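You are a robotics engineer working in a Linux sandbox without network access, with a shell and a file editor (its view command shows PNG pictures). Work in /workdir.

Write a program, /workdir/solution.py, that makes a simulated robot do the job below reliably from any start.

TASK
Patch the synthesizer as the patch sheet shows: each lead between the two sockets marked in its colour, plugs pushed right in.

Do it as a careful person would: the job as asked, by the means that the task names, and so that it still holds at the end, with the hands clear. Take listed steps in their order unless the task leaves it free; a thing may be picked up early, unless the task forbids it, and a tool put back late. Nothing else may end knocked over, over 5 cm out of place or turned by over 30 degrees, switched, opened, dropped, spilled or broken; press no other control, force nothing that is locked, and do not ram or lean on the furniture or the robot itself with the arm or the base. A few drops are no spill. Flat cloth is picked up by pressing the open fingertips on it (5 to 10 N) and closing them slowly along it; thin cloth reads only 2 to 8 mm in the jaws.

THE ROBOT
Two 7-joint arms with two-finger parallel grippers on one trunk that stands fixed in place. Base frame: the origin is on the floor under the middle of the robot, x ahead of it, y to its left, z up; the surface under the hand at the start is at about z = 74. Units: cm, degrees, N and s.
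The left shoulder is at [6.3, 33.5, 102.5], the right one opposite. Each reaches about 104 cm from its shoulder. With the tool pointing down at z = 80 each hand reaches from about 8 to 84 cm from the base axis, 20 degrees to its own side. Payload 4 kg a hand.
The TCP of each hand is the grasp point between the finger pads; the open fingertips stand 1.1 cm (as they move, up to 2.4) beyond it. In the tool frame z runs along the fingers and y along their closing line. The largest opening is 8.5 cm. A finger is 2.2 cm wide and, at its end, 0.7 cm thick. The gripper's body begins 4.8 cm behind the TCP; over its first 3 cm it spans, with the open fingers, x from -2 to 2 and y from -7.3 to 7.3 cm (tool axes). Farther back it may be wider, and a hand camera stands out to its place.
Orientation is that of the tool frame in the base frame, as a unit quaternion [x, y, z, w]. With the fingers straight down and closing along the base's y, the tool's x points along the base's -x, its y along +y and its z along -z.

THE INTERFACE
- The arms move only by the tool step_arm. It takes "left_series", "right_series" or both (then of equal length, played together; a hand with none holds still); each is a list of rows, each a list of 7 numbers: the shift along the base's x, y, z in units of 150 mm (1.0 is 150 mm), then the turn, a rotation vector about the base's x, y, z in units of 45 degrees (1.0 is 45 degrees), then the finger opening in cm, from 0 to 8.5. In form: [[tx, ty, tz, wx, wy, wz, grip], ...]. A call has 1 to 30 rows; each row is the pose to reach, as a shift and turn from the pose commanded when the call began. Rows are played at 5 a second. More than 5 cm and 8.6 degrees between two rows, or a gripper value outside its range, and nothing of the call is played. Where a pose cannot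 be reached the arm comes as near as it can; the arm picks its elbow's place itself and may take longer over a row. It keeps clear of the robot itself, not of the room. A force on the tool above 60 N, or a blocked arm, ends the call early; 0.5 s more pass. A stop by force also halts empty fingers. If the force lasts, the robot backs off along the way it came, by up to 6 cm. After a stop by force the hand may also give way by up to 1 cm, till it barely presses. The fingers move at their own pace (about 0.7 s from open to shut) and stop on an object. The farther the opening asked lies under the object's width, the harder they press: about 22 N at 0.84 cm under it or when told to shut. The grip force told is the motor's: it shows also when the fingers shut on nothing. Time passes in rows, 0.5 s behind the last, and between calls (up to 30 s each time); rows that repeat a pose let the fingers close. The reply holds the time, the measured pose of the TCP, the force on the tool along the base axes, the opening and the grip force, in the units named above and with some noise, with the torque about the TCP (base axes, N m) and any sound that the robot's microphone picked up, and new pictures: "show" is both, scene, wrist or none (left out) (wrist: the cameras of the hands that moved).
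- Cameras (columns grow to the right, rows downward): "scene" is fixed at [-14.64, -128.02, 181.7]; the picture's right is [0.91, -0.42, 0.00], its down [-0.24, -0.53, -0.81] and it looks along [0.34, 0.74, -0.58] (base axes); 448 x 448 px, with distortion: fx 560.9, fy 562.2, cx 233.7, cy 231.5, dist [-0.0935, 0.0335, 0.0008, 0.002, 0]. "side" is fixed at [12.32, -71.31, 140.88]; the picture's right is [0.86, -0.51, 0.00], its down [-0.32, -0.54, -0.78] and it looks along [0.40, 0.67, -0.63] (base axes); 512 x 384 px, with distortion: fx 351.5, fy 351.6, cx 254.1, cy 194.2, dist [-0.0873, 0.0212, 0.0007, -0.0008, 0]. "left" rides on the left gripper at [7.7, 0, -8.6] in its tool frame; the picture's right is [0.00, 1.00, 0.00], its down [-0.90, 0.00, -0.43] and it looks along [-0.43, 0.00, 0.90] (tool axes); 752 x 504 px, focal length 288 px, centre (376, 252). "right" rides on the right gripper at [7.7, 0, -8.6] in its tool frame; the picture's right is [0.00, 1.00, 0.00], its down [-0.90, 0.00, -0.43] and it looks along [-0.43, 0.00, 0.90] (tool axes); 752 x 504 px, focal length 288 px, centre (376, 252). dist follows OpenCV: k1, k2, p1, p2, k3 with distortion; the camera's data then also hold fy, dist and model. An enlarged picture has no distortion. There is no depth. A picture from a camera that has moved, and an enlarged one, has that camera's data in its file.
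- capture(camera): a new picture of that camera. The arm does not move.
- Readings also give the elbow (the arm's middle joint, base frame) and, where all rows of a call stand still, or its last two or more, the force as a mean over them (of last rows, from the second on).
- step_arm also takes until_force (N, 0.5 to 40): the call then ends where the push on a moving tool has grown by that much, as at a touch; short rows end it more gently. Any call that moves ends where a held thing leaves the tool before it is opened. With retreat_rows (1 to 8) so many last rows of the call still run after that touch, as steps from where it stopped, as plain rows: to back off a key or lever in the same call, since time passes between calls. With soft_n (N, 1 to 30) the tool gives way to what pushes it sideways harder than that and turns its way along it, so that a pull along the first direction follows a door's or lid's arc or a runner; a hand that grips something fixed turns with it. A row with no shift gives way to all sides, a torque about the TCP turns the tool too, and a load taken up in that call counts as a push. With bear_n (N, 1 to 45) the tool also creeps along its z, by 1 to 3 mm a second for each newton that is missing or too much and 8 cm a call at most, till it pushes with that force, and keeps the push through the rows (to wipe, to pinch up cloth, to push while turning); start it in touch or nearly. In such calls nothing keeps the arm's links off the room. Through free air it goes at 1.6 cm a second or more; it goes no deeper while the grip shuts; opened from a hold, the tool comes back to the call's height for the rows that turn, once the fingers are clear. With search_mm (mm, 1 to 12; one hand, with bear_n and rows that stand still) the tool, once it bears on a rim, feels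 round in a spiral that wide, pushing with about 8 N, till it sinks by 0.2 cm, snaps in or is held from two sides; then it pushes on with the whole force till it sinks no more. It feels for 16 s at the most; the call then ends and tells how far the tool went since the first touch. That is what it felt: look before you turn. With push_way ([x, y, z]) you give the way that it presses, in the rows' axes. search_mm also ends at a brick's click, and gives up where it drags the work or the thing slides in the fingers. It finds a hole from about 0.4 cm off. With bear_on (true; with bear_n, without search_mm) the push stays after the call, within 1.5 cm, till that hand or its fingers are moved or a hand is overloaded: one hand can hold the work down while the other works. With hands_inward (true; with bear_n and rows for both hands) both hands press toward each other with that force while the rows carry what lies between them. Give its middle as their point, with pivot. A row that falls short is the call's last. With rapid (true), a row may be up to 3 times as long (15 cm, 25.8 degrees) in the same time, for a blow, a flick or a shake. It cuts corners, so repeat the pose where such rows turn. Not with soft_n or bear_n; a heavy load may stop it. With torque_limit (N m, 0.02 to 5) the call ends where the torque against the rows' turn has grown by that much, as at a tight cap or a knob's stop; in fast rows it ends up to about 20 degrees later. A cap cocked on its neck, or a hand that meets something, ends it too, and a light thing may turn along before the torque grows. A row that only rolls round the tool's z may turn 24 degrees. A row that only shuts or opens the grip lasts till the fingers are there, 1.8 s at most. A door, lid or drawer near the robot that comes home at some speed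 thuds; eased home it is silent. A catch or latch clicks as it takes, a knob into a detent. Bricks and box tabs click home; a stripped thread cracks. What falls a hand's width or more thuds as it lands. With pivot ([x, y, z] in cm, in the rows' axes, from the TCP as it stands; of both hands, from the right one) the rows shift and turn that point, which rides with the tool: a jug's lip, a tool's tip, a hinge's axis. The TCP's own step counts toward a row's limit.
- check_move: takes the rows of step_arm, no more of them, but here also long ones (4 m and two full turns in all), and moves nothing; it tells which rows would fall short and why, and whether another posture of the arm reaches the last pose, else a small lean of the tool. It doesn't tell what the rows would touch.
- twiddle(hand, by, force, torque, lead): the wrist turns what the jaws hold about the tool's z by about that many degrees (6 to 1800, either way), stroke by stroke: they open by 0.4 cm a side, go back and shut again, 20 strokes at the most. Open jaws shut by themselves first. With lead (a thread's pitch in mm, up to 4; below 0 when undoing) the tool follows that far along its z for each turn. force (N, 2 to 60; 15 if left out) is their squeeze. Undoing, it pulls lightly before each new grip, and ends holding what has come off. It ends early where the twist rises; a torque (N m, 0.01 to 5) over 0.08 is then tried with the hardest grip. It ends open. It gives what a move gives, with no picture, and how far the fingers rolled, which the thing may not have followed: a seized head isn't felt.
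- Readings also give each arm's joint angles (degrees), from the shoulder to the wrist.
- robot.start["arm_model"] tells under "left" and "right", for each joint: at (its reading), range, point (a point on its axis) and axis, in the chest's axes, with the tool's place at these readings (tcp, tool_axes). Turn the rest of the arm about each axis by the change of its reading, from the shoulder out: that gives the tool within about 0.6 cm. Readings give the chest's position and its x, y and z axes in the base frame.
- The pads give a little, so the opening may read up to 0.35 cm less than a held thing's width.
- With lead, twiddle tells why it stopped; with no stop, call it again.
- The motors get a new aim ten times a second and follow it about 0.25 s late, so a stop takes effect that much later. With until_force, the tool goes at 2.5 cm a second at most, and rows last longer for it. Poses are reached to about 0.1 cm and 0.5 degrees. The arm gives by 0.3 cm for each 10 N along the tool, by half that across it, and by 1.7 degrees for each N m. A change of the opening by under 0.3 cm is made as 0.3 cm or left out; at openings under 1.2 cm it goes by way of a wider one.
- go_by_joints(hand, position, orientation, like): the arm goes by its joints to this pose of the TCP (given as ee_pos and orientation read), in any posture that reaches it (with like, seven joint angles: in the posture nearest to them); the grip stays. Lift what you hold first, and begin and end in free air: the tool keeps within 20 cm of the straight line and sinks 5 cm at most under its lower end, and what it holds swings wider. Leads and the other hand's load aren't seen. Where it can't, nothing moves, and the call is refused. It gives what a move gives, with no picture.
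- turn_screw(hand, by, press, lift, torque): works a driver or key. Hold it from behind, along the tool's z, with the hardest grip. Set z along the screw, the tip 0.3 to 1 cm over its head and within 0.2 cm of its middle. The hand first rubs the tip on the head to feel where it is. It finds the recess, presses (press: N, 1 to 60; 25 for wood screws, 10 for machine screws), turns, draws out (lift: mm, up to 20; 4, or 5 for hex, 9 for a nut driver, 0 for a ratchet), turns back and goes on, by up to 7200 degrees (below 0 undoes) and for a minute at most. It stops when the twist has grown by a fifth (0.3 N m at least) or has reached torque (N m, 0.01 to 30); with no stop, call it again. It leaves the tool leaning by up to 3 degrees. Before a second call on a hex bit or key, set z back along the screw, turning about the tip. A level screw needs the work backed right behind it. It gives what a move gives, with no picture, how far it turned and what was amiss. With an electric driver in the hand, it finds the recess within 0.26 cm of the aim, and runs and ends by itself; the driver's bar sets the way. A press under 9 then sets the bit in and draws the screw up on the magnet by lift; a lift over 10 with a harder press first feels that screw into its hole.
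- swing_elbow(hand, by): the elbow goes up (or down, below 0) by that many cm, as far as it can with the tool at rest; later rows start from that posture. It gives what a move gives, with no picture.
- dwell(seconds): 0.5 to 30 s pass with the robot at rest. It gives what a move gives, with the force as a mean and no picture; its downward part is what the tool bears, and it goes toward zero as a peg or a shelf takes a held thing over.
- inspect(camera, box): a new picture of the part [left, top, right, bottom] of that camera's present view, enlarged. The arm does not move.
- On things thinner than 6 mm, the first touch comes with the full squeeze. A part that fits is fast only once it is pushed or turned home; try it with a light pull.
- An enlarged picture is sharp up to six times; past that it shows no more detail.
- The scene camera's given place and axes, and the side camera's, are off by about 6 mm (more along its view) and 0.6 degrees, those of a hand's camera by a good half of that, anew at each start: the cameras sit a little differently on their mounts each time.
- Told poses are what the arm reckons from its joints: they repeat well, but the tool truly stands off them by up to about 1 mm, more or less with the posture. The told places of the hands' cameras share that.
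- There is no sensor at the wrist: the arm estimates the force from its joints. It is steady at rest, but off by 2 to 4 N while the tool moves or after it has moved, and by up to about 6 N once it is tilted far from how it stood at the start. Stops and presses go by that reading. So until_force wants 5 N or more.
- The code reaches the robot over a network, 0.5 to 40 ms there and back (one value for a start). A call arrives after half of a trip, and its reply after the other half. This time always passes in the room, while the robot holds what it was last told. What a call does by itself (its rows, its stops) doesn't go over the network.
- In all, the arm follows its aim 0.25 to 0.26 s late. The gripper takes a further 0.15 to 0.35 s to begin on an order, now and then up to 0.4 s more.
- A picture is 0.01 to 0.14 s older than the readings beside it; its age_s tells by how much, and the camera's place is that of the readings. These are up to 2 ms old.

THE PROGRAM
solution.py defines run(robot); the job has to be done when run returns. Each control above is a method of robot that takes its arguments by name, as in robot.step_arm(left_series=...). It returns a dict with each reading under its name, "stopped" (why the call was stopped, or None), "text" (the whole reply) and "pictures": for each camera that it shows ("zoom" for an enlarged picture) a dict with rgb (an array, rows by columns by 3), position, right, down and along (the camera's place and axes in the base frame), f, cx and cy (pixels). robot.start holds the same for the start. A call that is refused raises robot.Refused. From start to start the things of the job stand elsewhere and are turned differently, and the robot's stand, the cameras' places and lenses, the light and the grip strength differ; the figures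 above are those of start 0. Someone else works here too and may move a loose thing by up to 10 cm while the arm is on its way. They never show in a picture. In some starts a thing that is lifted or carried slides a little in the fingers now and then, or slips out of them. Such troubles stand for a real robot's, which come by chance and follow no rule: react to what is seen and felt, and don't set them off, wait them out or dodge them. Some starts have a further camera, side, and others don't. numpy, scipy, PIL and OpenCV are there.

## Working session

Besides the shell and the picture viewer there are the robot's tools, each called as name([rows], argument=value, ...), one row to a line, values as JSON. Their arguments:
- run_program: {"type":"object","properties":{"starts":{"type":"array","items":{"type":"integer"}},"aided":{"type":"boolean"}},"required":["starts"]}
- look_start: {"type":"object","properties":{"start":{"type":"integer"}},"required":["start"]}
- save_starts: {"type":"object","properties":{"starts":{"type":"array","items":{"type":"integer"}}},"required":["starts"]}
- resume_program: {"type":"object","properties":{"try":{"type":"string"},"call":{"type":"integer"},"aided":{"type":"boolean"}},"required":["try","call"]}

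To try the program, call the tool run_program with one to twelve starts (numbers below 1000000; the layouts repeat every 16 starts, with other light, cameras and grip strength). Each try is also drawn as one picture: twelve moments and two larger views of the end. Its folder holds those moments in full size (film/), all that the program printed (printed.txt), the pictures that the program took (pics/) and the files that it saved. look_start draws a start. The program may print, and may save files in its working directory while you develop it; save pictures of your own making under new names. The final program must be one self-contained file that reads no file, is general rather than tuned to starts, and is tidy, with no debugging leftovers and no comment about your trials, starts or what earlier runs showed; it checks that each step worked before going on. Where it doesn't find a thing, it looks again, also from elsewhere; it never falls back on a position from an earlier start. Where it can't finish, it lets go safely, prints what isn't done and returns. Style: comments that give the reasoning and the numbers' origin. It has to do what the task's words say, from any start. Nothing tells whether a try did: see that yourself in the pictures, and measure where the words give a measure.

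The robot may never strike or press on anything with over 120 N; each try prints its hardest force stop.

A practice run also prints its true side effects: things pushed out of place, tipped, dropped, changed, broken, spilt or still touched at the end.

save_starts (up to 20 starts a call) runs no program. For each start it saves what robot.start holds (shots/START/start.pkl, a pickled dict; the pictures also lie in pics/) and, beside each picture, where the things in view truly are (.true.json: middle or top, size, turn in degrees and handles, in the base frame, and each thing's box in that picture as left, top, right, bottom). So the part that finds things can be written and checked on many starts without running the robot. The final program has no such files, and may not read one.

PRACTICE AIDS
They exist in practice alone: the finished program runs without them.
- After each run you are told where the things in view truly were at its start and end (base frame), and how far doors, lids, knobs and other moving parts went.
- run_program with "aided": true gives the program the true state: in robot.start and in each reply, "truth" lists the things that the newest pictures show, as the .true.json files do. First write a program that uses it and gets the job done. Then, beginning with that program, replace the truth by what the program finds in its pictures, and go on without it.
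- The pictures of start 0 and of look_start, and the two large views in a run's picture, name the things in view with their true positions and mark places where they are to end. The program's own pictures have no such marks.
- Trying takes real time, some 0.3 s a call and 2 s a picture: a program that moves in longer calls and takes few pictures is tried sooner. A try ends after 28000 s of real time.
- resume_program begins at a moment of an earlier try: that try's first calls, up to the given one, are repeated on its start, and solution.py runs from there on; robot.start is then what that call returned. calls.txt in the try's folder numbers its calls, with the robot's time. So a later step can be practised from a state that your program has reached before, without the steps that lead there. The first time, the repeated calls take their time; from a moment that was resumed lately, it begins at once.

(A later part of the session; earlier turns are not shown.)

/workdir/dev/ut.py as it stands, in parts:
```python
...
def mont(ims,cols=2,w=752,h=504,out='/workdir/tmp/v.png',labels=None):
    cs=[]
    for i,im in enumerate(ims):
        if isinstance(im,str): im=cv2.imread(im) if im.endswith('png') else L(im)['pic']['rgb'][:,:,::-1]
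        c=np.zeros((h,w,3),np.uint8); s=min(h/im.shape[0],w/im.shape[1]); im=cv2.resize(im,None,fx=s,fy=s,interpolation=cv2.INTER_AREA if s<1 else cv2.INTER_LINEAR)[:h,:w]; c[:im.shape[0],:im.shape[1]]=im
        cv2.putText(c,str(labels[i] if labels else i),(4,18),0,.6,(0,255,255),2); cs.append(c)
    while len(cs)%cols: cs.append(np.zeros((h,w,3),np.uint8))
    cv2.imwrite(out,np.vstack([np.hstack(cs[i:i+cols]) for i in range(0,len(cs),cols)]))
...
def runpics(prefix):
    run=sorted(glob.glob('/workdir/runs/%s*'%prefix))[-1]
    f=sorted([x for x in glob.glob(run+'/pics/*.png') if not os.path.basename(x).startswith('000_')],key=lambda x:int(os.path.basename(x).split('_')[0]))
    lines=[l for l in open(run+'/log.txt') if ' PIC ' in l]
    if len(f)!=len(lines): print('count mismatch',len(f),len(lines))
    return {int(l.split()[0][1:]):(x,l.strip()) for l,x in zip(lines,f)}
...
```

```bash
cd /workdir/dev; sed -n 371,712p p6_task.py
```

```text
    def way_in(self, colour, socket):
        """The left hand's yaw at a socket. The cable leaves the hand along this
        bearing and must head for its other end, or it winds round a finger.
        For the second plug it is turned toward the back, so that the loop
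        falls away from the sockets that are still to come."""
        first, second = self.patch[colour]
        if socket == first:
            return self.choice(190, 170, 210)
        toward = bearing(self.panel.socket(first) - self.panel.socket(second))
        return wrap(toward, 0) - self.choice(40, 10, 60)

    def check_grip(self, colour):
        """Allow for a plug that has slid along in the left fingers."""
        left = self.left
        front = barrel_front(left.look_closely(left.plug.at(PIN_END), 4), colour, left.plug)
        LOG('  front', front); TRUTH(colour, left.plug)
        if front is not None:
            left.held.tip -= (front - PIN_END) * left.held.axis

    def plug_first(self, colour):
        socket = self.patch[colour][0]
        self.carry(self.panel.socket(socket))
        self.follow_panel()
        self.check_grip(colour)
        above = self.upright(self.panel.socket(socket) + 3 * UP, self.way_in(colour, socket))
        if not self.rig.move({self.left: above, self.right: self.waiting_pose(socket)}, touch=10):
            raise Trouble("the way down to the socket is blocked")
        self.insert(colour, socket)

    def plug_second(self, colour):
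        left = self.left
        first, socket = self.patch[colour]
        yaw = self.way_in(colour, socket)
        # As high as the cable allows, less 5 cm for its bends.
        span = np.linalg.norm(self.panel.socket(socket) - self.panel.socket(first))
        height = np.clip(np.sqrt(max(0, (CABLE_LENGTH - 5) ** 2 - span ** 2)) + 5, 13, 22)
        if not left.move(self.panel.socket(socket) + height * UP, yaw, 0, touch=9):
            raise Trouble("the cable does not reach")
        self.follow_panel()
        self.check_grip(colour)
        if not left.go(self.upright(self.panel.socket(socket) + 3 * UP, yaw), touch=10):
            raise Trouble("the way down to the socket is blocked")
        self.insert(colour, socket)

    def sight_socket(self, socket):
        """The hole from close by. If a cable hides its ring, the other sockets serve."""
        hole = self.panel.socket(socket)
        view = self.left.look_closely(hole + 2 * UP, 5)
        pixel = find_ring(view, hole)
        TRUTH(None, self.left.plug)
        if pixel is not None:
            LOG('  ring', view.on_level(pixel, hole[2]) - hole)
            return view.on_level(pixel, hole[2])
        LOG('  ring None')
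        if self.follow_panel() > 1:
            raise Trouble("the synthesizer has been moved")
        return self.panel.socket(socket)

    def feel_tip(self, spot):
        """Touch the bare panel with the pin. The camera tells the tip's direction
        well but not its distance; the touch tells that to 0.1 cm."""
        left = self.left
        left.go(self.upright(spot + 1.2 * UP, left.yaw), pace=1, touch=8)
        touched = not left.shift(-2.6 * UP, pace=0.2, touch=5)
        ray = left.plug.tip - left.position - left.axes @ CAMERA_PLACE
        error = ray * (spot[2] - left.plug.tip[2]) / ray[2]
        LOG('  touch', error, left.held.tip)
        left.shift(0.8 * UP)
        if not touched or abs(error[2]) > 1.1:
            raise Trouble("the pin did not touch the panel where it should")
        left.held.tip += error @ left.axes

    def insert(self, colour, socket):
        """From 3 cm above the socket until the plug has snapped in."""
        left = self.left
        hole = self.sight_socket(socket)
        self.feel_tip(hole - 1.7 * heading(left.yaw + self.choice(0, 120, 240)))

        def depth():
            return hole[2] - left.plug.tip[2]

        left.go(self.upright(hole + 0.6 * UP, left.yaw), pace=1)
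        # The pin slides in freely by 0.9 cm. Only then is it safe to push hard.
        left.shift(-2.6 * UP, pace=0.2, touch=6)
        LOG('  depth', depth())
        if depth() < 0.6:
            left.rest(3, bear_n=8, search_mm=6, push_way=[0, 0, -1])
            LOG('  searched', depth(), left.plug.tip - hole)
        if depth() < 0.6:
            raise Trouble("the pin did not find the socket")
        if not self.push_home(hole):
            raise Trouble("the plug did not snap in")
        self.plugs[socket] = colour
        left.let_go()
        self.withdraw()

    def push(self, hole):
        """Down until the fingertips are all but on the panel. That is 0.7 cm past
        home, which the arm's give (0.3 cm for 10 N) turns into a firm push that
        cannot grow hard. Returns whether the plug was heard to snap in."""
        left = self.left
        left.move([*left.position[:2], hole[2] + finger_drop(left.lean) + 0.1], pace=0.25, touch=40)
        LOG('  pushed', hole[2] - left.plug.tip[2])
        return self.rig.heard("snap")

    def push_home(self, hole):
        """Without a snap the plug is askew or has slid in the fingers. Let go,
        it is stood upright by its socket, ready for a new grip."""
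        left = self.left
        for _ in range(3):
            if self.push(hole):
                return True
            left.set_grip(2.5)
            left.go(self.upright(hole - 1.5 * UP, left.yaw), pace=1)
            if left.set_grip(0) < BARREL_RADIUS:
                break
        return False

    def withdraw(self):
        """Take the left hand up and out of the loops. A tall loop can catch on
        the palm or a knuckle. Then the hand comes down until it just clears the
        knobs, and steps aside so that the slack loop springs off."""
        left = self.left
        level = self.panel.origin[2]
        low = left.pose()
        low[2] += max(0, level + KNOB_HEIGHT + 0.4 - left.lowest)
        # With a plug in the hand the cable may allow no more than 13 cm.
        height = level + (24 if left.held is None else 13)
        for step, way, twist in ((0, 0, 0), (5, 0, 0), (5, 180, 0), (5, 90, 40), (5, -90, -40),
                                 (8, 45, -40), (8, -45, 40), (8, 135, 40), (8, -135, -40)):
            if step:
                LOG('  unhook', step, way, twist)
                left.move([*left.position[:2], low[2]], touch=10)
                left.go(low, touch=10)
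                left.go(low + np.append(step * heading(low[3] + way), (twist, 0)), pace=0.5, touch=8)
            if (left.shift(-5 * left.axes[:, 2], touch=8)
                    and left.move([*left.position[:2], height], touch=8)):
                return
        raise Stuck("the left hand is caught in a loop")

    # ----- When a step fails -------------------------------------------------
    def grip_standing(self, colour, socket):
        """Take a plug that stands in its socket with the left hand."""
        left = self.left
        yaw = self.way_in(colour, socket)
        self.park_right()
        left.grip = 3.0
        left.travel(self.panel.socket(socket) + 24 * UP, yaw)
        self.follow_panel()
        plug = seated(self.panel.socket(socket))
        along = attitude(yaw, SLANT)[:, 2]
        place = plug.at(GRIP_ON_BARREL) - PAD * along
        left.move(place - 7 * along, yaw, SLANT, touch=10)
        if not left.move(place, pace=0.6, touch=9) or abs(left.set_grip(0) - 2 * BARREL_RADIUS) > 0.2:
            left.let_go()
            raise Trouble("the plug in the socket could not be gripped")
        left.hold(plug, GRIP_ON_BARREL)

    def unplug(self, colour):
        """The other plug has fallen, perhaps among the others. Pulling this one
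        out again lets the lead hang free, as after the first hand-over."""
        socket = self.filled(colour)[0]
        self.grip_standing(colour, socket)
        out = False
        try:
            out = self.left.shift(4.5 * UP, pace=0.3, touch=35)
        finally:
            if out or self.rig.heard("pop"):
                del self.plugs[socket]
            else:
                self.left.let_go()
        if socket in self.plugs:
            raise Trouble("the plug does not come out")

    def press_again(self, colour, socket):
        """Push on a plug that has been drawn part of the way out."""
        self.grip_standing(colour, socket)
        self.push(self.panel.socket(socket))
        self.left.let_go()
        self.withdraw()

    def lay_down(self, hand):
        """Put a hanging lead on the table, drawing it out on the way down so that
        its plugs lie apart. Only the right hand reaches the lead's old place."""
        self.lift(hand)
        spot = self.station() * (1, 1, 0) + (-4, 0, self.table)
        if hand is self.right:
            spot[1] = min(spot[1], self.free_spot[1])
        hand.travel(spot + (12, 0, HANGING + 3), 150)
        hand.shift(-8 * UP)
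        hand.move(spot + (3 + hand.position[2] - hand.lowest) * UP)
        hand.shift(-2.5 * UP, pace=0.5, touch=6)
        hand.let_go()
        hand.shift(28 * UP)

    def back_off(self):
        """After a failed step: note what has slipped, and lift low hands clear."""
        left, right = self.left, self.right
        for hand in (left, right):
            hand.rest(4)
            hand.mind_elbow()
            if hand.held is not None and hand.opening < 0.4:
                hand.let_go()
        level = self.panel.origin[2]
        if left.held is not None and left.lowest < level:   # its pin may stick in a socket
            left.shift((level + 1 - left.lowest) * UP, pace=0.5, touch=25)
        if left.position[2] < level + 12:
            self.withdraw()
        if right.held is None and right.position[2] < self.table + 28:
            right.shift(-8 * right.axes[:, 2])
            right.travel(np.append(right.position[:2], self.table + 30), right.yaw, min(right.lean, 45))

    def start_afresh(self, colour):
        """A step keeps failing with this grip, so give the grip up."""
        holding = [hand for hand in (self.left, self.right) if hand.held is not None]
        if len(holding) == 2:
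            # The right hand goes so high that the freed plug swings clear of the table.
            self.rig.move({self.right: self.right.pose(self.station(), *GIVING),
                           self.left: self.left.pose(self.station() + (0, 15, -10), 180, -5)})
            self.left.let_go()
            self.left.shift(-8 * self.left.axes[:, 2])
            self.park_left()
        elif holding and self.filled(colour):
            holding[0].let_go()     # it hangs on its cable
            self.back_off()
        elif holding:
            (self.park_right if holding[0] is self.left else self.park_left)()
            self.lay_down(holding[0])

    # ----- The whole ---------------------------------------------------------
    def filled(self, colour):
        return [socket for socket in self.patch[colour] if socket in self.plugs]

    def unfinished(self):
        return [colour for colour in self.patch if len(self.filled(colour)) < 2]

    def next_step(self, colour):
        """What follows from which hands hold a plug and how many plugs are in."""
        plugs_in = len(self.filled(colour))
        if plugs_in == 2:
            return None
        if self.left.held is not None:
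            if plugs_in:
                return self.plug_second
            return self.catch if self.right.held is None else self.plug_first
        if self.right.held is not None:
            return self.hand_over_second if plugs_in else self.hand_over_first
        return self.unplug if plugs_in else self.pick

    def attempt(self, step, *arguments):
        """Whether a step worked; if not, say why."""
        try:
            LOG('STEP', *arguments, step.__name__)
            step(*arguments)
        except Trouble as trouble:
            LOG('TROUBLE', *arguments, trouble)
            return False
        return True

    def patch_lead(self, colour):
        failures = collections.Counter()
        while (step := self.next_step(colour)) and failures.total() < LEAD_TRIES:
            self.retry = failures[step]
            if not self.attempt(step, colour):
                failures[step] += 1
                self.attempt(self.back_off)
                if self.next_step(colour) == step and failures[step] % STEP_TRIES == 0:
                    self.attempt(self.start_afresh, colour)
        self.empty_hands(colour)

    def empty_hands(self, colour):
        """Put down a lead that could not be patched; let go only if that fails too."""
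        for _ in range(4):
            if self.left.held is not None or self.right.held is not None:
                self.attempt(self.start_afresh, colour)
        for hand in (self.left, self.right):
            if hand.held is not None:
                self.attempt(hand.let_go)

    def inspect(self):
        """Look at every plug again, since a later cable may have tugged at it.
        Cables hide some from any one side, so the hand goes round until it has
        seen each barrel meet the panel. Sockets found empty are struck off."""
        self.park_right()
        self.left.grip = 8.5
        self.park_left()
        self.follow_panel()
        doubtful, bare = set(self.plugs), set()
        for yaw in (150, 60, 200, 105, 30, 175):
            if not doubtful:
                break
            spot = np.mean([self.panel.socket(socket) for socket in doubtful], 0)
            self.left.aim(spot, yaw, 25, 36)
            view = self.left.look_closely(spot, 14)
            for socket in sorted(doubtful):
                colour, hole = self.plugs[socket], self.panel.socket(socket)
                front = barrel_front(view, colour, seated(hole))
                # A plug that is right in reads within 0.1 cm of the panel.
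                if front is not None and abs(front - PIN_END) < 0.25:
                    doubtful.remove(socket)
                elif find_ring(view, hole) is not None and not stands_in(view, colour, hole):
                    bare.add(socket)
            LOG('  gaps', yaw, doubtful, bare)
        for socket in doubtful & bare:
            del self.plugs[socket]
        self.raised = sorted(doubtful - bare)

    def patch_all(self):
        """Patch, inspect and mend, until nothing is amiss or the rounds are used up."""
        for _ in range(ROUNDS):
            for socket in self.raised:
                if not self.attempt(self.press_again, self.plugs[socket], socket):
                    self.attempt(self.left.let_go)
                    self.attempt(self.back_off)
            for colour in self.unfinished():
                self.patch_lead(colour)
            if self.attempt(self.inspect) and not self.raised and not self.unfinished():
                return


def run(robot):
    job = Job(robot)
    for job.retry in range(4):
        if job.attempt(job.survey):
            break
    else:
        print("Not done: the synthesizer and its patch sheet could not be made out.")
        return
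    try:
        job.patch_all()
        job.attempt(job.back_off)
    except Stuck as reason:
        print(f"Not done: {reason}.")
        for hand in (job.left, job.right):
            job.attempt(hand.let_go)
    for colour in job.unfinished():
        print(f"Not done: the {colour} lead is not patched.")
    for socket in job.raised:
        print(f"Not done: a {job.plugs[socket]} plug does not look right in.")
    if not job.unfinished() and not job.raised:
        print(f"Done: {len(job.patch)} leads are patched as the sheet shows.")
```

```bash
cd /workdir/dev; cat p3_plug.py p4_sheet.py; cat x1.py
```

```text
# ---------------------------------------------------------------------------
# Colours and plugs
# ---------------------------------------------------------------------------
# Hue windows (degrees) after white balance, alike for print and plastic. The
# gaps leave out wood and orange cloth (15 to 30) and plum paint (310 to 340).
HUES = {"red": (-10, 11), "yellow": (35, 62), "green": (105, 165),
        "blue": (203, 243), "purple": (262, 299)}

# The coloured part's outline as two convex pieces of (distance from tip, radius).
PROFILE = ([(3.0, 0.62), (3.1, 0.70), (6.05, 0.70), (6.3, 0.60), (6.6, 0.42)],
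           [(6.3, 0.46), (7.4, 0.28)])
BARREL_MIDDLE = 4.7
WIDE_GATES = (1.0, 0.5, 0.25, 0.12)     # for a fit that may start 1 cm off


def colour_masks(view):
    """A mask of each lead colour. Table, panel and gripper are grey, so the
    median of the unsaturated pixels tells the camera's cast."""
    if not hasattr(view, "masks"):
        rgb = cv2.GaussianBlur(view.rgb.astype(np.float32), (0, 0), 0.7) / 255
        hsv = cv2.cvtColor(rgb, cv2.COLOR_RGB2HSV)
        grey = rgb[(hsv[..., 1] < 0.3) & (hsv[..., 2] > 0.2)]
        if len(grey) > 1000:
            rgb = rgb / np.median(grey / grey.mean(1, keepdims=True), 0)
        hue, saturation, value = cv2.split(cv2.cvtColor(rgb, cv2.COLOR_RGB2HSV))
        chroma = saturation * value
        view.masks = {}
        for colour, (low, high) in HUES.items():
            own = chroma * ((wrap(hue, -30) > low) & (wrap(hue, -30) < high) & (saturation > 0.2))
            # Cutting at 0.4 of the chroma close by puts the edge in the same
            # place in bright light, in shadow and in a blurred picture.
            nearby = cv2.dilate(own, disc(5))
            strong = cv2.dilate(((saturation > 0.36) & (own > 0.07)).astype(np.uint8), disc(3))
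            view.masks[colour] = ((own > 0.4 * nearby) & (strong > 0)).astype(np.uint8)
    return view.masks


class Plug:
    """A plug's tip and the unit vector from its tail toward its tip."""

    def __init__(self, tip, axis):
        self.tip = np.array(tip, float)
        self.axis = unit(axis)

    def at(self, distance):
        return self.tip - distance * self.axis

    def middle(self):
        return self.at(BARREL_MIDDLE)

    def into(self, position, axes):
        return Plug((self.tip - position) @ axes, self.axis @ axes)

    def out_of(self, position, axes):
        return Plug(position + axes @ self.tip, axes @ self.axis)

    def turned(self, pivot, rotation):
        return Plug(pivot + rotation @ (self.tip - pivot), rotation @ self.axis)

    def sideways(self):
        first = unit(np.cross(self.axis, np.eye(3)[np.argmin(abs(self.axis))]))
        return first, np.cross(self.axis, first)


def outline_gap(view, plug, pixels):
    """How far pixels lie outside (+) or inside (-) the plug's outline, in cm."""
    fan = np.linspace(0, 2 * np.pi, 32, endpoint=False)
    first, second = plug.sideways()
    circle = np.outer(np.cos(fan), first) + np.outer(np.sin(fan), second)
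    gaps = []
    for piece in PROFILE:
        points = view.project(np.concatenate([plug.at(s) + r * circle for s, r in piece]))
        hull = points[cv2.convexHull(points.astype(np.float32), returnPoints=False).ravel()]
        edges = np.roll(hull, -1, 0) - hull
        normals = edges[:, ::-1] * (1, -1) / (np.linalg.norm(edges, axis=1)[:, None] + 1e-9)
        gaps.append((pixels @ normals.T - (hull * normals).sum(1)).max(1))
    depth = (plug.middle() - view.position) @ view.axes[:, 2]
    return np.minimum(*gaps) * depth / view.f


def edge_pixels(view, colour, around, radius):
    """Points on the colour's outline within `radius` cm of the ray to `around`."""
    mask = ndimage.binary_fill_holes(
        cv2.morphologyEx(colour_masks(view)[colour], cv2.MORPH_CLOSE, disc(1)))
    rows, columns = np.nonzero(mask[:, 1:] != mask[:, :-1])
    upright = np.column_stack([columns + 0.5, rows])
    rows, columns = np.nonzero(mask[1:] != mask[:-1])
    pixels = np.concatenate([upright, np.column_stack([columns, rows + 0.5])])
    rays = view.ray(pixels)
    rays /= np.linalg.norm(rays, axis=1)[:, None]
    return pixels[np.linalg.norm(np.cross(rays, around - view.position), axis=1) < radius]


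def outline_share(view, colour, plug):
    """The share of the barrel that shows the colour, and of a band round it that does not."""
    side = unit(np.cross(plug.axis, plug.middle() - view.position))
    mask = colour_masks(view)[colour].astype(np.float32)
    along = -np.linspace(3.4, 5.9, 12)
    inside = view.sample(mask, lattice(plug.tip, side, plug.axis, np.linspace(-.5, .5, 7), along))
    beside = view.sample(mask, lattice(plug.tip, side, plug.axis, np.array([-.95, .95]), along))
    return float(inside.mean()), float(1 - beside.mean())


def fit_plug(views, colour, guess, prior, gates=(0.6, 0.3, 0.15)):
    """Fit the outline to one or more pictures. `prior(plug)` gives further
    misfits in standard deviations. Returns the plug and a score up to 1."""
    edges = [edge_pixels(view, colour, guess.middle(), 3.6) for view in views]
    first, second = guess.sideways()

    def plug_of(x):
        axis = unit(guess.axis + x[3] * first + x[4] * second)
        return Plug(guess.middle() + x[:3] + BARREL_MIDDLE * axis, axis)

    x = np.zeros(5)
    for gate in gates:
        near = [pixels[abs(outline_gap(view, plug_of(x), pixels)) < gate]
                for view, pixels in zip(views, edges)]
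        if min(len(pixels) for pixels in near) < 20:
            return guess, 0.0
        near = [pixels[::len(pixels) // 250 + 1] for pixels in near]

        def misfit(x):
            plug = plug_of(x)
            parts = [prior(plug)]
            for view, pixels in zip(views, near):
                gaps = outline_gap(view, plug, pixels)
                # Edges far off the outline (cables, fingers) fade out. A whole
                # outline weighs like 30 independent points good to 0.03 cm.
                faded = gaps / np.sqrt(1 + (3 * gaps / gate) ** 2)
                parts.append(faded / 0.03 * np.sqrt(30 / len(pixels)))
            return np.concatenate(parts)

        x = least_squares(misfit, x, jac=lambda x: slopes(misfit, x), max_nfev=15).x
    plug = plug_of(x)
    scores = []
    for view, pixels in zip(views, edges):
        gaps = abs(outline_gap(view, plug, pixels))
        filled, clear = outline_share(view, colour, plug)
        scores.append(filled * clear * (gaps < 0.07).sum() / max(1, (gaps < 0.25).sum()))
    return plug, min(scores)


def slopes(function, x, step=2e-3):
    """A Jacobian by steps large enough to pass over the outline's facets."""
    here = function(x)
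    return np.column_stack([(function(x + step * e) - here) / step for e in np.eye(len(x))])


def lying(level, height=0.1, slope=0.03):
    """The prior for a plug that lies flat on the surface at `level`."""
    return lambda plug: np.array([(plug.middle()[2] - level - BARREL_RADIUS) / height,
                                  plug.axis[2] / slope])


def barrels(view, colour, centre, across, along, reach):
    """Where the colour is as thick as a barrel, taken as lying in the plane
    through `centre`; a rough plug for each place, pointing either way."""
    scale = 10
    steps = np.arange(-reach, reach, 1 / scale)
    mask = colour_masks(view)[colour].astype(np.float32)
    flat = view.sample(mask, lattice(centre, across, along, steps, steps)) > 0.5
    # Highlights leave holes in the colour, of up to 0.5 square cm.
    gaps, _ = ndimage.label(~flat)
    flat |= np.bincount(gaps.ravel())[gaps] < 0.5 * scale ** 2
    flat = cv2.morphologyEx(flat.astype(np.uint8), cv2.MORPH_CLOSE, disc(1))
    labels, count = ndimage.label(cv2.distanceTransform(flat, cv2.DIST_L2, 5) > 0.45 * scale)
    for k in range(1, count + 1):
        rows, columns = np.nonzero(labels == k)
        if 0.15 < len(rows) / scale ** 2 < 9:
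            core = np.outer(steps[columns], across) + np.outer(steps[rows], along)
            axis = np.linalg.svd(core - core.mean(0), full_matrices=False)[2][0]
            middle = centre + core.mean(0)
            yield [Plug(middle + BARREL_MIDDLE * way, way) for way in (axis, -axis)]


def find_plugs(view, colour, level, near, reach):
    """Plugs of a colour within `reach` of `near`, taken as lying at `level`;
    a list of (score, plug)."""
    centre = np.array([near[0], near[1], level + BARREL_RADIUS])
    found = []
    for guesses in barrels(view, colour, centre, heading(0), heading(90), reach):
        # The barrel's square end is the pin's; its tapered end runs into the cable.
        fits = [fit_plug([view], colour, guess, lying(level, 0.5, 0.1), gates=(0.5, 0.2))
                for guess in guesses]
        plug, score = max(fits, key=lambda fit: fit[1] + 0.3 * cable_share(view, colour, fit[0]))
        if score > 0.3:
            found.append((score, plug))
    return found


def barrel_front(view, colour, plug):
    """How far from the supposed tip the colour begins along the plug's near
    side, or None if no barrel shows there. Unlike the outline's width, this
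    edge stays sharp in the shade between the fingers."""
    side = unit(np.cross(plug.axis, plug.middle() - view.position))
    near = plug.tip + (BARREL_RADIUS - 0.05) * np.cross(plug.axis, side)
    along = np.arange(0.5, PLUG_END, 0.02)
    mask = colour_masks(view)[colour].astype(np.float32)
    strip = view.sample(mask, lattice(near, side, plug.axis, np.linspace(-0.2, 0.2, 5), -along))
    # The barrel is the first stretch of colour that is 0.8 cm long.
    solid = ndimage.binary_opening(strip.mean(1) > 0.5, np.ones(40))
    # Seen from behind, the barrel's bevel puts the edge 0.08 cm farther back.
    return float(along[solid.argmax()]) - 0.08 if solid.any() and not solid[0] else None


def find_hanging(views, colour, guess, reach):
    """The plug that hangs within `reach` of the point `guess`, from two views,
    and its score. A kink in the cable may hold it askew."""
    rays = [[unit(pair[0].middle() - view.position)
             for pair in barrels(view, colour, guess, unit(np.cross(UP, guess - view.position)),
                                 UP, reach)] for view in views]
    axes = [-UP] + [unit(heading(way) - UP) for way in range(0, 360, 60)]
    best = (None, 0.0)
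    for axis, (first, second) in itertools.product(axes, itertools.product(*rays)):
        baseline = views[1].position - views[0].position
        lengths = np.linalg.lstsq(np.column_stack([first, -second]), baseline, rcond=None)[0]
        middle = views[0].position + lengths[0] * first
        miss = np.linalg.norm(views[1].position + lengths[1] * second - middle)
        if miss < 1.5 and np.linalg.norm(middle - guess) < reach and best[1] < 0.7:
            fit = fit_plug(views, colour, Plug(middle + BARREL_MIDDLE * axis, axis),
                           lambda plug: plug.axis[:2], gates=WIDE_GATES)
            best = max(best, fit, key=lambda fit: fit[1])
    return best


def seated(hole):
    """A plug that is right in."""
    return Plug(hole - PIN_END * UP, -UP)


def stands_in(view, colour, hole):
    return outline_share(view, colour, seated(hole))[0] > 0.55


def cable_share(view, colour, plug):
    """How much of the tail shows the colour, less how much of the pin does."""
    mask = colour_masks(view)[colour].astype(np.float32)
    side = unit(np.cross(plug.axis, plug.middle() - view.position))
    across = np.linspace(-0.15, 0.15, 3)
    tail, pin = (view.sample(mask, lattice(plug.tip, side, plug.axis, across, -np.linspace(*s, 8)))
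                 for s in ((6.9, 7.8), (1.4, 2.4)))
    return float(tail.max(1).mean() - pin.max(1).mean())


# ---------------------------------------------------------------------------
# The patch sheet
# ---------------------------------------------------------------------------
# The sheet draws the panel's sockets and knobs as dots, 1.21 times life size.
# It leans at 60 degrees with its lowest dots 7.5 cm above the table.
SHEET_SCALE, SHEET_SLOPE, SHEET_LOWEST_DOTS = 1.21, 60.0, 7.5
SHEET_EDGES = (-3.6, 30.1, -6.0, 18.3)      # left, right, bottom, top, in panel cm
DOTS = np.array([(c * COLUMN_PITCH, back) for back in (0, ROW_PITCH, KNOB_ROW)
                 for c in range(COLUMNS)])


class Sheet:
    """Where the sheet stands: the dot of socket (0, 0), and the bearing it leans to."""

    def __init__(self, origin, yaw):
        self.origin = np.array(origin, float)
        self.back = heading(yaw)
        self.right = heading(yaw - 90)
        slope = np.radians(SHEET_SLOPE)
        self.uphill = np.cos(slope) * self.back + np.sin(slope) * UP

    def points(self, places):
        return self.origin + SHEET_SCALE * np.asarray(places) @ np.array([self.right, self.uphill])

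    def hides(self, view, point):
        """Whether the sheet covers the point's pixel, so that a blob there is print."""
        left, right, bottom, top = SHEET_EDGES
        corners = self.points([(left, bottom), (right, bottom), (right, top), (left, top)])
        normal = np.cross(self.right, self.uphill)
        ray = point - view.position
        along = (self.origin - view.position) @ normal / (ray @ normal)
        met = view.position + along * ray - corners[0]
        return bool(along > 0 and 0 < met @ self.right < SHEET_SCALE * (right - left)
                    and 0 < met @ self.uphill < SHEET_SCALE * (top - bottom))


def find_dots(view, radius):
    """Centres of round spots of ink; lines and letters are too thin to stay."""
    weakest = cv2.GaussianBlur(view.rgb.min(2).astype(np.float32), (0, 0), 0.7)
    paper = cv2.morphologyEx(weakest, cv2.MORPH_CLOSE, disc(2 * radius))
    ink = ((weakest < 0.6 * paper) & (paper > 50)).astype(np.uint8)
    ink = cv2.morphologyEx(ink, cv2.MORPH_OPEN, disc(0.5 * radius))
    _, _, stats, centres = cv2.connectedComponentsWithStats(ink)
    area = stats[:, cv2.CC_STAT_AREA] / (np.pi * radius ** 2)
    return centres[(area > 0.3) & (area < 2.5)]


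def read_sheet(view, table_z, distance):
    """The sheet and {colour: its two sockets}, or None if it is not read whole."""
    radius = 1.1 * view.f / distance
    dots = find_dots(view, radius)
    if len(dots) < len(SOCKETS):
        return None
    pitch = SHEET_SCALE * COLUMN_PITCH
    low = view.on_level(dots, table_z + SHEET_LOWEST_DOTS)

    def nearest(pixels):
        gaps = np.linalg.norm(pixels[:, None] - dots[None], axis=2)
        return gaps.argmin(1), gaps.min(1)

    # Try each pair of dots as neighbours in the lowest row.
    best = (0, None)
    for i, j in itertools.permutations(range(len(dots)), 2):
        step = low[j] - low[i]
        if abs(np.linalg.norm(step) - pitch) < 0.7:
            for column in range(COLUMNS - 1):
                sheet = Sheet(low[i] - column * step, bearing(step) + 90)
                gaps = nearest(view.project(sheet.points(DOTS)))[1]
                score = np.clip(1 - gaps / (2 * radius), 0, 1).sum()
                best = max(best, (score, sheet), key=lambda pair: pair[0])
    if best[0] < 8:
        return None
    sheet = best[1]
    which, gaps = nearest(view.project(sheet.points(DOTS)))
    seen = gaps < 2 * radius
    mapping = cv2.findHomography(DOTS[seen], dots[which[seen]], cv2.RANSAC, 0.4 * radius)[0]
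    if mapping is None:
        return None
    which, gaps = nearest(cv2.perspectiveTransform(DOTS[None], mapping)[0])
    seen = gaps < 0.5 * radius
    if not seen[:len(SOCKETS)].all() or seen[len(SOCKETS):].sum() < 4:
        return None
    patch = {}
    for socket, (u, v) in zip(SOCKETS, np.round(dots[which]).astype(int)):
        half = max(1, int(radius / 3))
        for colour, mask in colour_masks(view).items():
            if mask[v - half:v + half + 1, u - half:u + half + 1].mean() > 0.6:
                patch.setdefault(colour, []).append(socket)
    if not patch or any(len(pair) != 2 for pair in patch.values()):
        return None
    ends = low[which[[0, COLUMNS - 1]]]
    return Sheet(ends[0], bearing(ends[1] - ends[0]) + 90), patch


def run(robot):
    job=Job(robot); left=job.left; right=job.right
    job.survey(); job.pick('green')
    sh=job.sheet; l,r,b,t=SHEET_EDGES
    cs=sh.points([(l,b),(r,b),(r,t),(l,t)]); LOG('sheet',cs.round(1).tolist(),bearing(sh.back))
    _pickle.dump(dict(panel=(job.panel.origin,job.panel.yaw),sheet=(sh.origin,bearing(sh.back)),ml=left.mount,mr=right.mount,held=(right.held.tip,right.held.axis),yl=left.yaw,yr=right.yaw),open('state.pkl','wb'))
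    left.travel(job.panel.point(16,8,32),110,20)
    def shots():
        left.look(); LOG('F',right.reading('ft_force'))
    shots()
    right.shift(2*UP); 
    way=unit(-sh.back+0.6*sh.right+0.2*UP)
    for k in range(5):
        right.shift(4.5*way,pace=0.4,touch=9); shots()
```

```bash
cd /workdir; ls; ls tries 2>/dev/null | tail -20; cat dev/ut.py dev/zz.py dev/lq.py
```

```text
__pycache__
dev
pics
runs
shots
solution.py
start0
tmp
import pickle,cv2,numpy as np,json,glob,os
np.set_printoptions(precision=2, suppress=True, linewidth=160)
def L(p): return pickle.load(open(p,'rb'))
def ray(pic,u,v):
    d=pic['along']+pic['right']*(u-pic['cx'])/pic['f']+pic['down']*(v-pic['cy'])/pic['f']; return d/np.linalg.norm(d)
def onz(pic,u,v,z):
    d=ray(pic,u,v); return pic['position']+d*(z-pic['position'][2])/d[2]
def proj(pic,P):
    d=np.asarray(P,float)-pic['position']; z=d@pic['along']
    return np.stack([pic['cx']+pic['f']*(d@pic['right'])/z,pic['cy']+pic['f']*(d@pic['down'])/z],-1)
def tri(obs):
    A=np.zeros((3,3));b=np.zeros(3)
    for pic,u,v in obs:
        d=ray(pic,u,v);M=np.eye(3)-np.outer(d,d);A+=M;b+=M@pic['position']
    return np.linalg.solve(A,b)
def loadpic(path):
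    p=json.load(open(path[:-4]+'.json'))
    for k in ('position','right','down','along'): p[k]=np.array(p[k])
    p['rgb']=cv2.imread(path)[:,:,::-1].copy(); return p
def mont(ims,cols=2,w=752,h=504,out='/workdir/tmp/v.png',labels=None):
    cs=[]
    for i,im in enumerate(ims):
        if isinstance(im,str): im=cv2.imread(im) if im.endswith('png') else L(im)['pic']['rgb'][:,:,::-1]
        c=np.zeros((h,w,3),np.uint8); s=min(h/im.shape[0],w/im.shape[1]); im=cv2.resize(im,None,fx=s,fy=s,interpolation=cv2.INTER_AREA if s<1 else cv2.INTER_LINEAR)[:h,:w]; c[:im.shape[0],:im.shape[1]]=im
        cv2.putText(c,str(labels[i] if labels else i),(4,18),0,.6,(0,255,255),2); cs.append(c)
    while len(cs)%cols: cs.append(np.zeros((h,w,3),np.uint8))
    cv2.imwrite(out,np.vstack([np.hstack(cs[i:i+cols]) for i in range(0,len(cs),cols)]))
def overlay(G,view,colour,plugs,scale=6,half=None):
    p0=plugs[0]; c=view.project(p0.at(3.9)); d=np.linalg.norm(p0.middle()-view.position); h=half or int(4.6*view.f/d)
    us=np.arange(-h,h,2*h/420)+c[0]; vs=np.arange(-h,h,2*h/420)+c[1]; U,V=np.meshgrid(us,vs)
    im=cv2.remap(view.rgb[:,:,::-1].copy(),U.astype(np.float32),V.astype(np.float32),cv2.INTER_LINEAR)
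    for q in G['edge_pixels'](view,colour,p0.middle(),3.6):
        cv2.circle(im,tuple(((q-c+h)*420/2/h).round().astype(int).tolist()),0,(255,255,255),-1)
    for p,col in zip(plugs,[(0,0,0),(255,255,0),(0,128,255)]):
        g=G['outline_gap'](view,p,np.c_[U.ravel(),V.ravel()]).reshape(U.shape)<0
        im[cv2.morphologyEx(g.astype(np.uint8),cv2.MORPH_GRADIENT,np.ones((2,2),np.uint8))>0]=col
        cv2.circle(im,tuple(((view.project(p.at(.32))-c+h)*420/2/h).round().astype(int).tolist()),int(.32*view.f/np.linalg.norm(p.tip-view.position)*210/h),col,1)
    return im
def runpics(prefix):
    run=sorted(glob.glob('/workdir/runs/%s*'%prefix))[-1]
    f=sorted([x for x in glob.glob(run+'/pics/*.png') if not os.path.basename(x).startswith('000_')],key=lambda x:int(os.path.basename(x).split('_')[0]))
    lines=[l for l in open(run+'/log.txt') if ' PIC ' in l]
    if len(f)!=len(lines): print('count mismatch',len(f),len(lines))
    return {int(l.split()[0][1:]):(x,l.strip()) for l,x in zip(lines,f)}
def code(parts=('p1_geom','p2_panel','p3_plug','p4_sheet')):
    G={}
    exec(''.join(open('/workdir/dev/%s.py'%p).read() for p in parts),G); return G
def mounts(prefix):
    run=sorted(glob.glob('/workdir/runs/%s*'%prefix))[-1]; m={}
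    import re
    for l in open(run+'/log.txt'):
        if l.startswith('  mount'):
            a=re.findall(r'\[([^\]]*)\]',l); m[l.split()[1]]=np.array(eval('['+a[0]+']'))
            if l.split()[1]=='left': m['origin']=np.array([float(x) for x in a[1].split()]); m['yaw']=float(l.split(']')[-1].split()[0])
    return m
import sys
from ut import *
P=runpics(sys.argv[1]); sel=sys.argv[2]
if ':' in sel:
    a,b=[int(x) for x in sel.split(':')]; ks=[k for k in P if a<=k<=b]
else: ks=[int(k) for k in sel.split(',')]
cols=int(sys.argv[3]) if len(sys.argv)>3 else 4; w=int(sys.argv[4]) if len(sys.argv)>4 else 340
mont([P[k][0] for k in ks],cols,w,int(w*.77),labels=[str(k)+' '+P[k][1].split('>')[-2].split()[-1] if '>' in P[k][1] else k for k in ks])
import re,sys,glob
run=sorted(glob.glob('/workdir/runs/%s*'%sys.argv[1]))[-1]; a,b=int(sys.argv[2]),int(sys.argv[3]); h=sys.argv[4] if len(sys.argv)>4 else 'lr'; w=int(sys.argv[5]) if len(sys.argv)>5 else 90
for l in open(run+'/log.txt'):
    m=re.match(r'#(\d+) t=\d+ \w+ ([lr]) (\S+) p=\[(.*?)\] y=(\S+) l=(\S+) F=\[(.*?)\] w=(\S+) g=(\S+) q=([-0-9 ]*)(.*)',l)
    if m and a<=int(m[1])<=b and m[2] in h:
        print(m[1],m[2],m[3].split('>',1)[-1][:22],'(%s)'%' '.join('%.0f'%float(x) for x in m[4].split()),m[5],m[6],'F%.0f'%sum(float(x)**2 for x in m[7].split(','))**.5,'w'+m[8][:3],'q',m[10].strip(),re.sub(r'\| hardest press.*','',m[11])[:w])
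```

```bash
cd /workdir; cat dev/p2_panel.py
```

```text
# ---------------------------------------------------------------------------
# The synthesizer's panel
# ---------------------------------------------------------------------------
class Panel:
    """Where the panel lies: socket (0, 0), and the bearing from front to back."""

    def __init__(self, origin, yaw):
        self.origin = np.array(origin, float)
        self.yaw = float(yaw)
        self.back = heading(yaw)
        self.right = heading(yaw - 90)

    def point(self, right, back, up=0.0):
        return self.origin + right * self.right + back * self.back + up * UP

    def socket(self, socket):
        return self.point(socket[0] * COLUMN_PITCH, socket[1] * ROW_PITCH)

    def middle(self):
        return self.point((CASE[0] + CASE[1]) / 2, (CASE[2] + CASE[3]) / 2)

    def local(self, point):
        offset = np.asarray(point) - self.origin
        return np.stack([offset @ self.right, offset @ self.back, offset[..., 2]], -1)

    def outside(self, point):
        """Level distance from the case's outline, negative over the case."""
        local = self.local(point)
        dx = np.maximum(CASE[0] - local[..., 0], local[..., 0] - CASE[1])
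        dy = np.maximum(CASE[2] - local[..., 1], local[..., 1] - CASE[3])
        return np.where((dx > 0) & (dy > 0), np.hypot(dx, dy), np.maximum(dx, dy))


def panel_pattern(scale):
    """The panel's dark print and knobs, drawn at `scale` pixels per cm."""
    xs = np.arange(-2.45, 28.95, 1 / scale)
    ys = np.arange(-3.15, 15.1, 1 / scale)
    x, y = np.meshgrid(xs, ys)
    across = (x + COLUMN_PITCH / 2) % COLUMN_PITCH - COLUMN_PITCH / 2
    dark = np.zeros(x.shape, np.float32)
    for row in (0.0, ROW_PITCH):
        dark[(abs(y - row + 1.8) < 0.4) & (abs(across) < 1.7)] = 0.45    # label
        dark[np.hypot(across, y - row) < RING_RADIUS] = 1
    dark[np.hypot(across, y - KNOB_ROW) < 1.15] = 1
    dark[abs(across) > COLUMN_PITCH / 2 - 0.15] = 0.7                    # dividing line
    dark[y > 13.55] = 0.7                                                 # name strip
    return cv2.GaussianBlur(dark, (0, 0), 0.25 * scale), xs[0], ys[0]


def match_panel(view, z, near, reach, yaws):
    """The best placing of the whole pattern within `reach` of `near`. Matching
    the whole print, not single rings, keeps the columns apart even when most
    sockets are hidden by plugs."""
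    scale = 3
    pattern, x0, y0 = panel_pattern(scale)
    steps = np.arange(-reach - 19, reach + 19, 1 / scale)
    centre = np.array([near[0], near[1], z])
    # Coloured plugs count as bright in their strongest channel, so they leave
    # little trace. Darkness is taken against the bright surround, so shadows
    # and the light's level drop out.
    bright = view.rgb.max(2).astype(np.float32)
    distance = np.linalg.norm(centre - view.position)
    bright = cv2.GaussianBlur(bright, (0, 0), max(0.5, 0.4 * view.f / distance / scale))
    flat = view.sample(bright, lattice(centre, heading(0), heading(90), steps, steps))
    surround = cv2.morphologyEx(flat, cv2.MORPH_CLOSE, disc(1.8 * scale))
    darkness = cv2.GaussianBlur((surround - flat) / (surround + 15), (0, 0), 0.2 * scale)
    best = (-1.0, None)
    for yaw in yaws:
        axes = Panel(centre, yaw)
        grid = (lattice(0, axes.right, axes.back, steps, steps)[..., :2] - steps[0]) * scale
        grid = grid.astype(np.float32)
        turned = cv2.remap(darkness, grid[..., 0], grid[..., 1], cv2.INTER_LINEAR)
        # A faint chequer keeps the normalised score from blowing up on bare table.
        turned += 0.05 * (np.indices(turned.shape).sum(0) % 2).astype(np.float32)
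        place, score = peak(cv2.matchTemplate(turned, pattern, cv2.TM_CCOEFF_NORMED))
        if score > best[0]:
            right, back = steps[0] + place / scale - (x0, y0)
            best = (score, Panel(axes.point(right, back), yaw))
    return best


def find_ring(view, guess, reach=0.6):
    """The pixel of a socket's centre near the point `guess`, or None. Only the
    ring's outer edge is used, as the hole shines white from some angles."""
    if not view.shows(guess, 8):
        return None
    scale, outer = 25, RING_RADIUS + 0.35
    steps = np.arange(-round(outer * scale), round(outer * scale) + 1) / scale
    radius = np.hypot(*np.meshgrid(steps, steps)).astype(np.float32)
    pattern = np.tanh((radius - RING_RADIUS) / 0.1)
    mask = ((radius > 0.58) & (radius < outer)).astype(np.float32)
    margin = round(reach * scale)
    wide = np.arange(-margin - len(steps) // 2, margin + len(steps) // 2 + 1) / scale
    patch = view.sample(view.grey(), lattice(guess, heading(0), heading(90), wide, wide))
    # Dividing by the bright surround takes out the hand's shadow.
    surround = cv2.morphologyEx(patch, cv2.MORPH_CLOSE, np.ones((len(steps) - 12,) * 2))
    patch = patch / (cv2.blur(surround, (scale, scale)) + 1)
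    score = np.nan_to_num(cv2.matchTemplate(patch, pattern, cv2.TM_CCOEFF_NORMED, mask=mask),
                          posinf=0, neginf=0)
    place, fit = peak(score)
    offset = (place - margin) / scale
    if fit < 0.85 or abs(offset).max() > reach - 1 / scale:
        return None
    return view.project(guess + np.append(offset, 0))


def find_rings(view, panel, reach=0.6):
    rings = {socket: find_ring(view, panel.socket(socket), reach) for socket in SOCKETS}
    return {socket: pixel for socket, pixel in rings.items() if pixel is not None}


def fit_rings(view, panel, rings):
    """The panel shifted and turned onto the rings' pixels."""
    if not rings:
        return panel
    z = panel.origin[2]
    seen = view.on_level(np.array(list(rings.values())), z)

    def misfit(x):
        trial = Panel([x[0], x[1], z], x[2])
        gaps = np.array([trial.socket(socket) for socket in rings]) - seen
        # The given yaw (good to a degree) steadies a fit to one or two rings.
        return np.append(gaps[:, :2].ravel(), 0.05 * (x[2] - panel.yaw))

    x = least_squares(misfit, [*panel.origin[:2], panel.yaw], loss="soft_l1", f_scale=0.1).x
    return Panel([x[0], x[1], z], x[2])


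def find_panel(view, z, near, reach, yaws, plugs):
    """The panel within `reach` of the Panel `near`, or None. `plugs` gives the
    colour in each filled socket. With one end hidden the print also matches a
    column off, so the placing that explains most sockets wins; in a tie, `near`."""
    _, rough = match_panel(view, z, near.middle(), reach, near.yaw + yaws)
    _, rough = match_panel(view, z, rough.middle(), 1.5, rough.yaw + np.arange(-4, 4.1, 0.5))
    most, best = 2, None
    for panel in [near] + [Panel(rough.socket((k, 0)), rough.yaw) for k in (0, -1, 1, -2, 2)]:
        rings = {socket: pixel for socket, pixel in find_rings(view, panel).items()
                 if socket not in plugs}
        count = len(rings) + sum(stands_in(view, colour, panel.socket(socket))
                                 for socket, colour in plugs.items())
        if count > most:
            most, best = count, fit_rings(view, panel, rings)
    return best


def calibrate(sightings, panel, doubt):
    """One camera's seating error and the panel's true place, from pictures of
    the rings taken at different attitudes; also the misfit in pixels. `doubt`
    tells how far the given panel may be off (x, y, z, yaw)."""
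    start = np.concatenate([np.zeros(6), panel.origin, [panel.yaw]])
    # The task gives the seating error as some 0.35 cm (more along the view) and 0.35 degrees.
    spread = np.concatenate([[0.35, 0.35, 0.6], np.radians([0.35] * 3), doubt])

    def misfit(x):
        trial = Panel(x[6:9], x[9])
        gaps = [View(picture, x[:6]).project([trial.socket(s) for s in rings])
                - np.array(list(rings.values())) for picture, rings in sightings]
        # The arm's own error of 0.1 cm shifts all rings of a picture alike, so
        # each counts as good to 1.5 pixels only.
        return np.concatenate([np.concatenate(gaps).ravel() / 1.5, (x - start) / spread])

    fit = least_squares(misfit, start)
    pixels = 1.5 * np.sqrt(np.mean(fit.fun[:-10] ** 2))
    return fit.x[:6], Panel(fit.x[6:9], fit.x[9]), pixels
```

```bash
cd /workdir; ls runs | tail -20; ls shots | head -30; ls shots/7; python3 - <<'E'
import json,glob
for s in (7,11,9,8):
    for f in sorted(glob.glob(f'/workdir/shots/{s}/pics/*scene*.true.json')):
        t=json.load(open(f))
        print(s)
        for x in (t if isinstance(t,list) else t.get('things',t)):
            if 'green' in x['name'] or 'sheet' in x['name'] or 'synth' in x['name'] or 'stand' in x['name']: print('  ',{k:v for k,v in x.items() if k!='box'})
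E
```

```text
015_start28
015_start30
016_start24
017_start24
018_start24
019_start24
020_start32
020_start33
020_start34
020_start35
020_start36
020_start37
020_start39
020_start41
020_start42
020_start43
020_start45
020_start47
021_start11
021_start7
0
1
10
11
12
13
14
15
2
3
4
5
6
7
8
9
pics
start.pkl
7
   {'name': 'green patch lead', 'centre': [53.9, 12.3, 74.4], 'corners': [[46.0, 12.6, 74.7], [46.7, 8.8, 74.7], [60.2, 11.7, 74.6], [60.1, 14.7, 74.3]], 'top_z': 74.7}
   {'name': 'green plug', 'centre': [43.2, 8.1, 74.7], 'size': [1.4, 1.4, 7.4], 'yaw': -79.0, 'tilt': 90, 'foot_top_z': [74.0, 75.4]}
   {'name': 'green plug', 'centre': [42.5, 12.0, 74.7], 'size': [1.4, 1.4, 7.4], 'yaw': 101.0, 'tilt': 90, 'foot_top_z': [73.9, 75.5]}
   {'name': 'synthesizer envelope knob', 'centre': [46.2, 26.4, 80.0], 'handles': [[46.2, 26.4, 80.2]], 'moves': 'turns', 'axis': [0.0, 0.0, -1.0], 'pivot': [46.2, 26.4, 79.2], 'now': 135.0, 'shut_open': [0.0, 270.0]}
11
   {'name': 'green patch lead', 'centre': [71.1, -10.5, 74.5], 'corners': [[63.4, -10.8, 74.7], [76.2, -13.8, 74.2], [77.1, -10.0, 74.8], [63.9, -6.9, 74.7]], 'top_z': 75.0}
   {'name': 'green plug', 'centre': [60.0, -10.4, 74.7], 'size': [1.4, 1.4, 7.4], 'yaw': -96.0, 'tilt': 90, 'foot_top_z': [74.0, 75.4]}
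   {'name': 'green plug', 'centre': [60.4, -6.5, 74.7], 'size': [1.4, 1.4, 7.4], 'yaw': 84.0, 'tilt': 90, 'foot_top_z': [74.0, 75.4]}
   {'name': 'synthesizer amp knob', 'centre': [58.2, 3.7, 80.0], 'handles': [[58.2, 3.7, 80.2]], 'moves': 'turns', 'axis': [0.0, 0.0, -1.0], 'pivot': [58.2, 3.7, 79.2], 'now': 135.0, 'shut_open': [0.0, 270.0]}
9
   {'name': 'green patch lead', 'centre': [60.7, -4.7, 74.3], 'corners': [[52.9, -3.5, 74.7], [53.4, -7.5, 74.7], [66.5, -6.3, 74.2], [66.4, -2.4, 74.2]], 'top_z': 74.7}
   {'name': 'green plug', 'centre': [49.9, -7.9, 74.7], 'size': [1.4, 1.4, 7.4], 'yaw': -83.0, 'tilt': 90, 'foot_top_z': [74.0, 75.4]}
   {'name': 'green plug', 'centre': [49.4, -4.0, 74.7], 'size': [1.4, 1.4, 7.4], 'yaw': 98.0, 'tilt': 90, 'foot_top_z': [74.0, 75.4]}
   {'name': 'synthesizer amp knob', 'centre': [52.4, 8.9, 80.0], 'handles': [[52.4, 8.9, 80.2]], 'moves': 'turns', 'axis': [0.0, 0.0, -1.0], 'pivot': [52.4, 8.9, 79.2], 'now': 135.0, 'shut_open': [0.0, 270.0]}
8
   {'name': 'green patch lead', 'centre': [40.5, 4.2, 74.3], 'corners': [[32.7, 2.1, 74.7], [34.8, -1.3, 74.7], [46.5, 5.8, 74.2], [44.8, 8.8, 74.2]], 'top_z': 74.7}
   {'name': 'green plug', 'centre': [31.8, -3.1, 74.7], 'size': [1.4, 1.4, 7.4], 'yaw': -58.0, 'tilt': 90, 'foot_top_z': [74.0, 75.4]}
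   {'name': 'green plug', 'centre': [29.8, 0.2, 74.7], 'size': [1.4, 1.4, 7.4], 'yaw': 122.0, 'tilt': 90, 'foot_top_z': [74.0, 75.4]}
   {'name': 'synthesizer amp knob', 'centre': [48.5, 12.9, 80.1], 'handles': [[48.5, 12.9, 80.2]], 'moves': 'turns', 'axis': [0.0, 0.0, -1.0], 'pivot': [48.5, 12.9, 79.3], 'now': 135.0, 'shut_open': [0.0, 270.0]}
```

```bash
cd /workdir/dev; python3 - <<'E'
from ut import *
for r in ('021_start7','021_start11'):
    P=runpics(r)
    for k,(f,l) in P.items(): print(r,k,os.path.basename(f),l[-50:])
E
```

```text
021_start7 9 012_left.png #9 PIC left survey>locate_panel>look
021_start7 11 014_left.png #11 PIC left survey>read_patch>look
021_start7 22 029_left.png #22 PIC left survey>calibrate>aim>look
021_start7 24 031_left.png #24 PIC left survey>calibrate>aim>look
021_start7 26 034_left.png #26 PIC left survey>calibrate>aim>look
021_start7 28 036_left.png #28 PIC left survey>calibrate>aim>look
021_start7 34 044_right.png #34 PIC right survey>calibrate>aim>look
021_start7 36 046_right.png #36 PIC right survey>calibrate>aim>look
021_start7 39 050_right.png #39 PIC right survey>calibrate>aim>look
021_start7 41 053_right.png #41 PIC right pick>seek>aim>look
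021_start7 46 060_zoom.png #46 PIC right pick>look_closely
021_start7 48 062_zoom.png #48 PIC right pick>look_closely
021_start7 55 071_left.png #55 PIC left shots>look
021_start7 58 075_left.png #58 PIC left shots>look
021_start7 60 077_left.png #60 PIC left shots>look
021_start7 62 080_left.png #62 PIC left shots>look
021_start7 64 082_left.png #64 PIC left shots>look
021_start7 66 085_left.png #66 PIC left shots>look
021_start11 6 007_left.png #6 PIC left survey>locate_panel>look
021_start11 8 010_left.png #8 PIC left survey>read_patch>look
021_start11 20 026_left.png #20 PIC left survey>calibrate>aim>look
021_start11 22 028_left.png #22 PIC left survey>calibrate>aim>look
021_start11 25 032_left.png #25 PIC left survey>calibrate>aim>look
021_start11 27 034_left.png #27 PIC left survey>calibrate>aim>look
021_start11 31 040_right.png #31 PIC right survey>calibrate>aim>look
021_start11 33 042_right.png #33 PIC right survey>calibrate>aim>look
021_start11 36 046_right.png #36 PIC right survey>calibrate>aim>look
021_start11 38 049_right.png #38 PIC right pick>seek>aim>look
021_start11 43 056_zoom.png #43 PIC right pick>look_closely
021_start11 45 058_zoom.png #45 PIC right pick>look_closely
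021_start11 51 066_left.png #51 PIC left shots>look
021_start11 54 070_left.png #54 PIC left shots>look
021_start11 56 072_left.png #56 PIC left shots>look
021_start11 58 075_left.png #58 PIC left shots>look
021_start11 60 077_left.png #60 PIC left shots>look
021_start11 62 080_left.png #62 PIC left shots>look
```

```bash
cd /workdir/dev; python3 - <<'E'
from ut import *
a=runpics('021_start7'); b=runpics('021_start11')
mont([a[11][0],a[41][0],a[55][0],b[8][0],b[38][0],b[51][0]],3,660,442)
E
```

```text
(no output)
```

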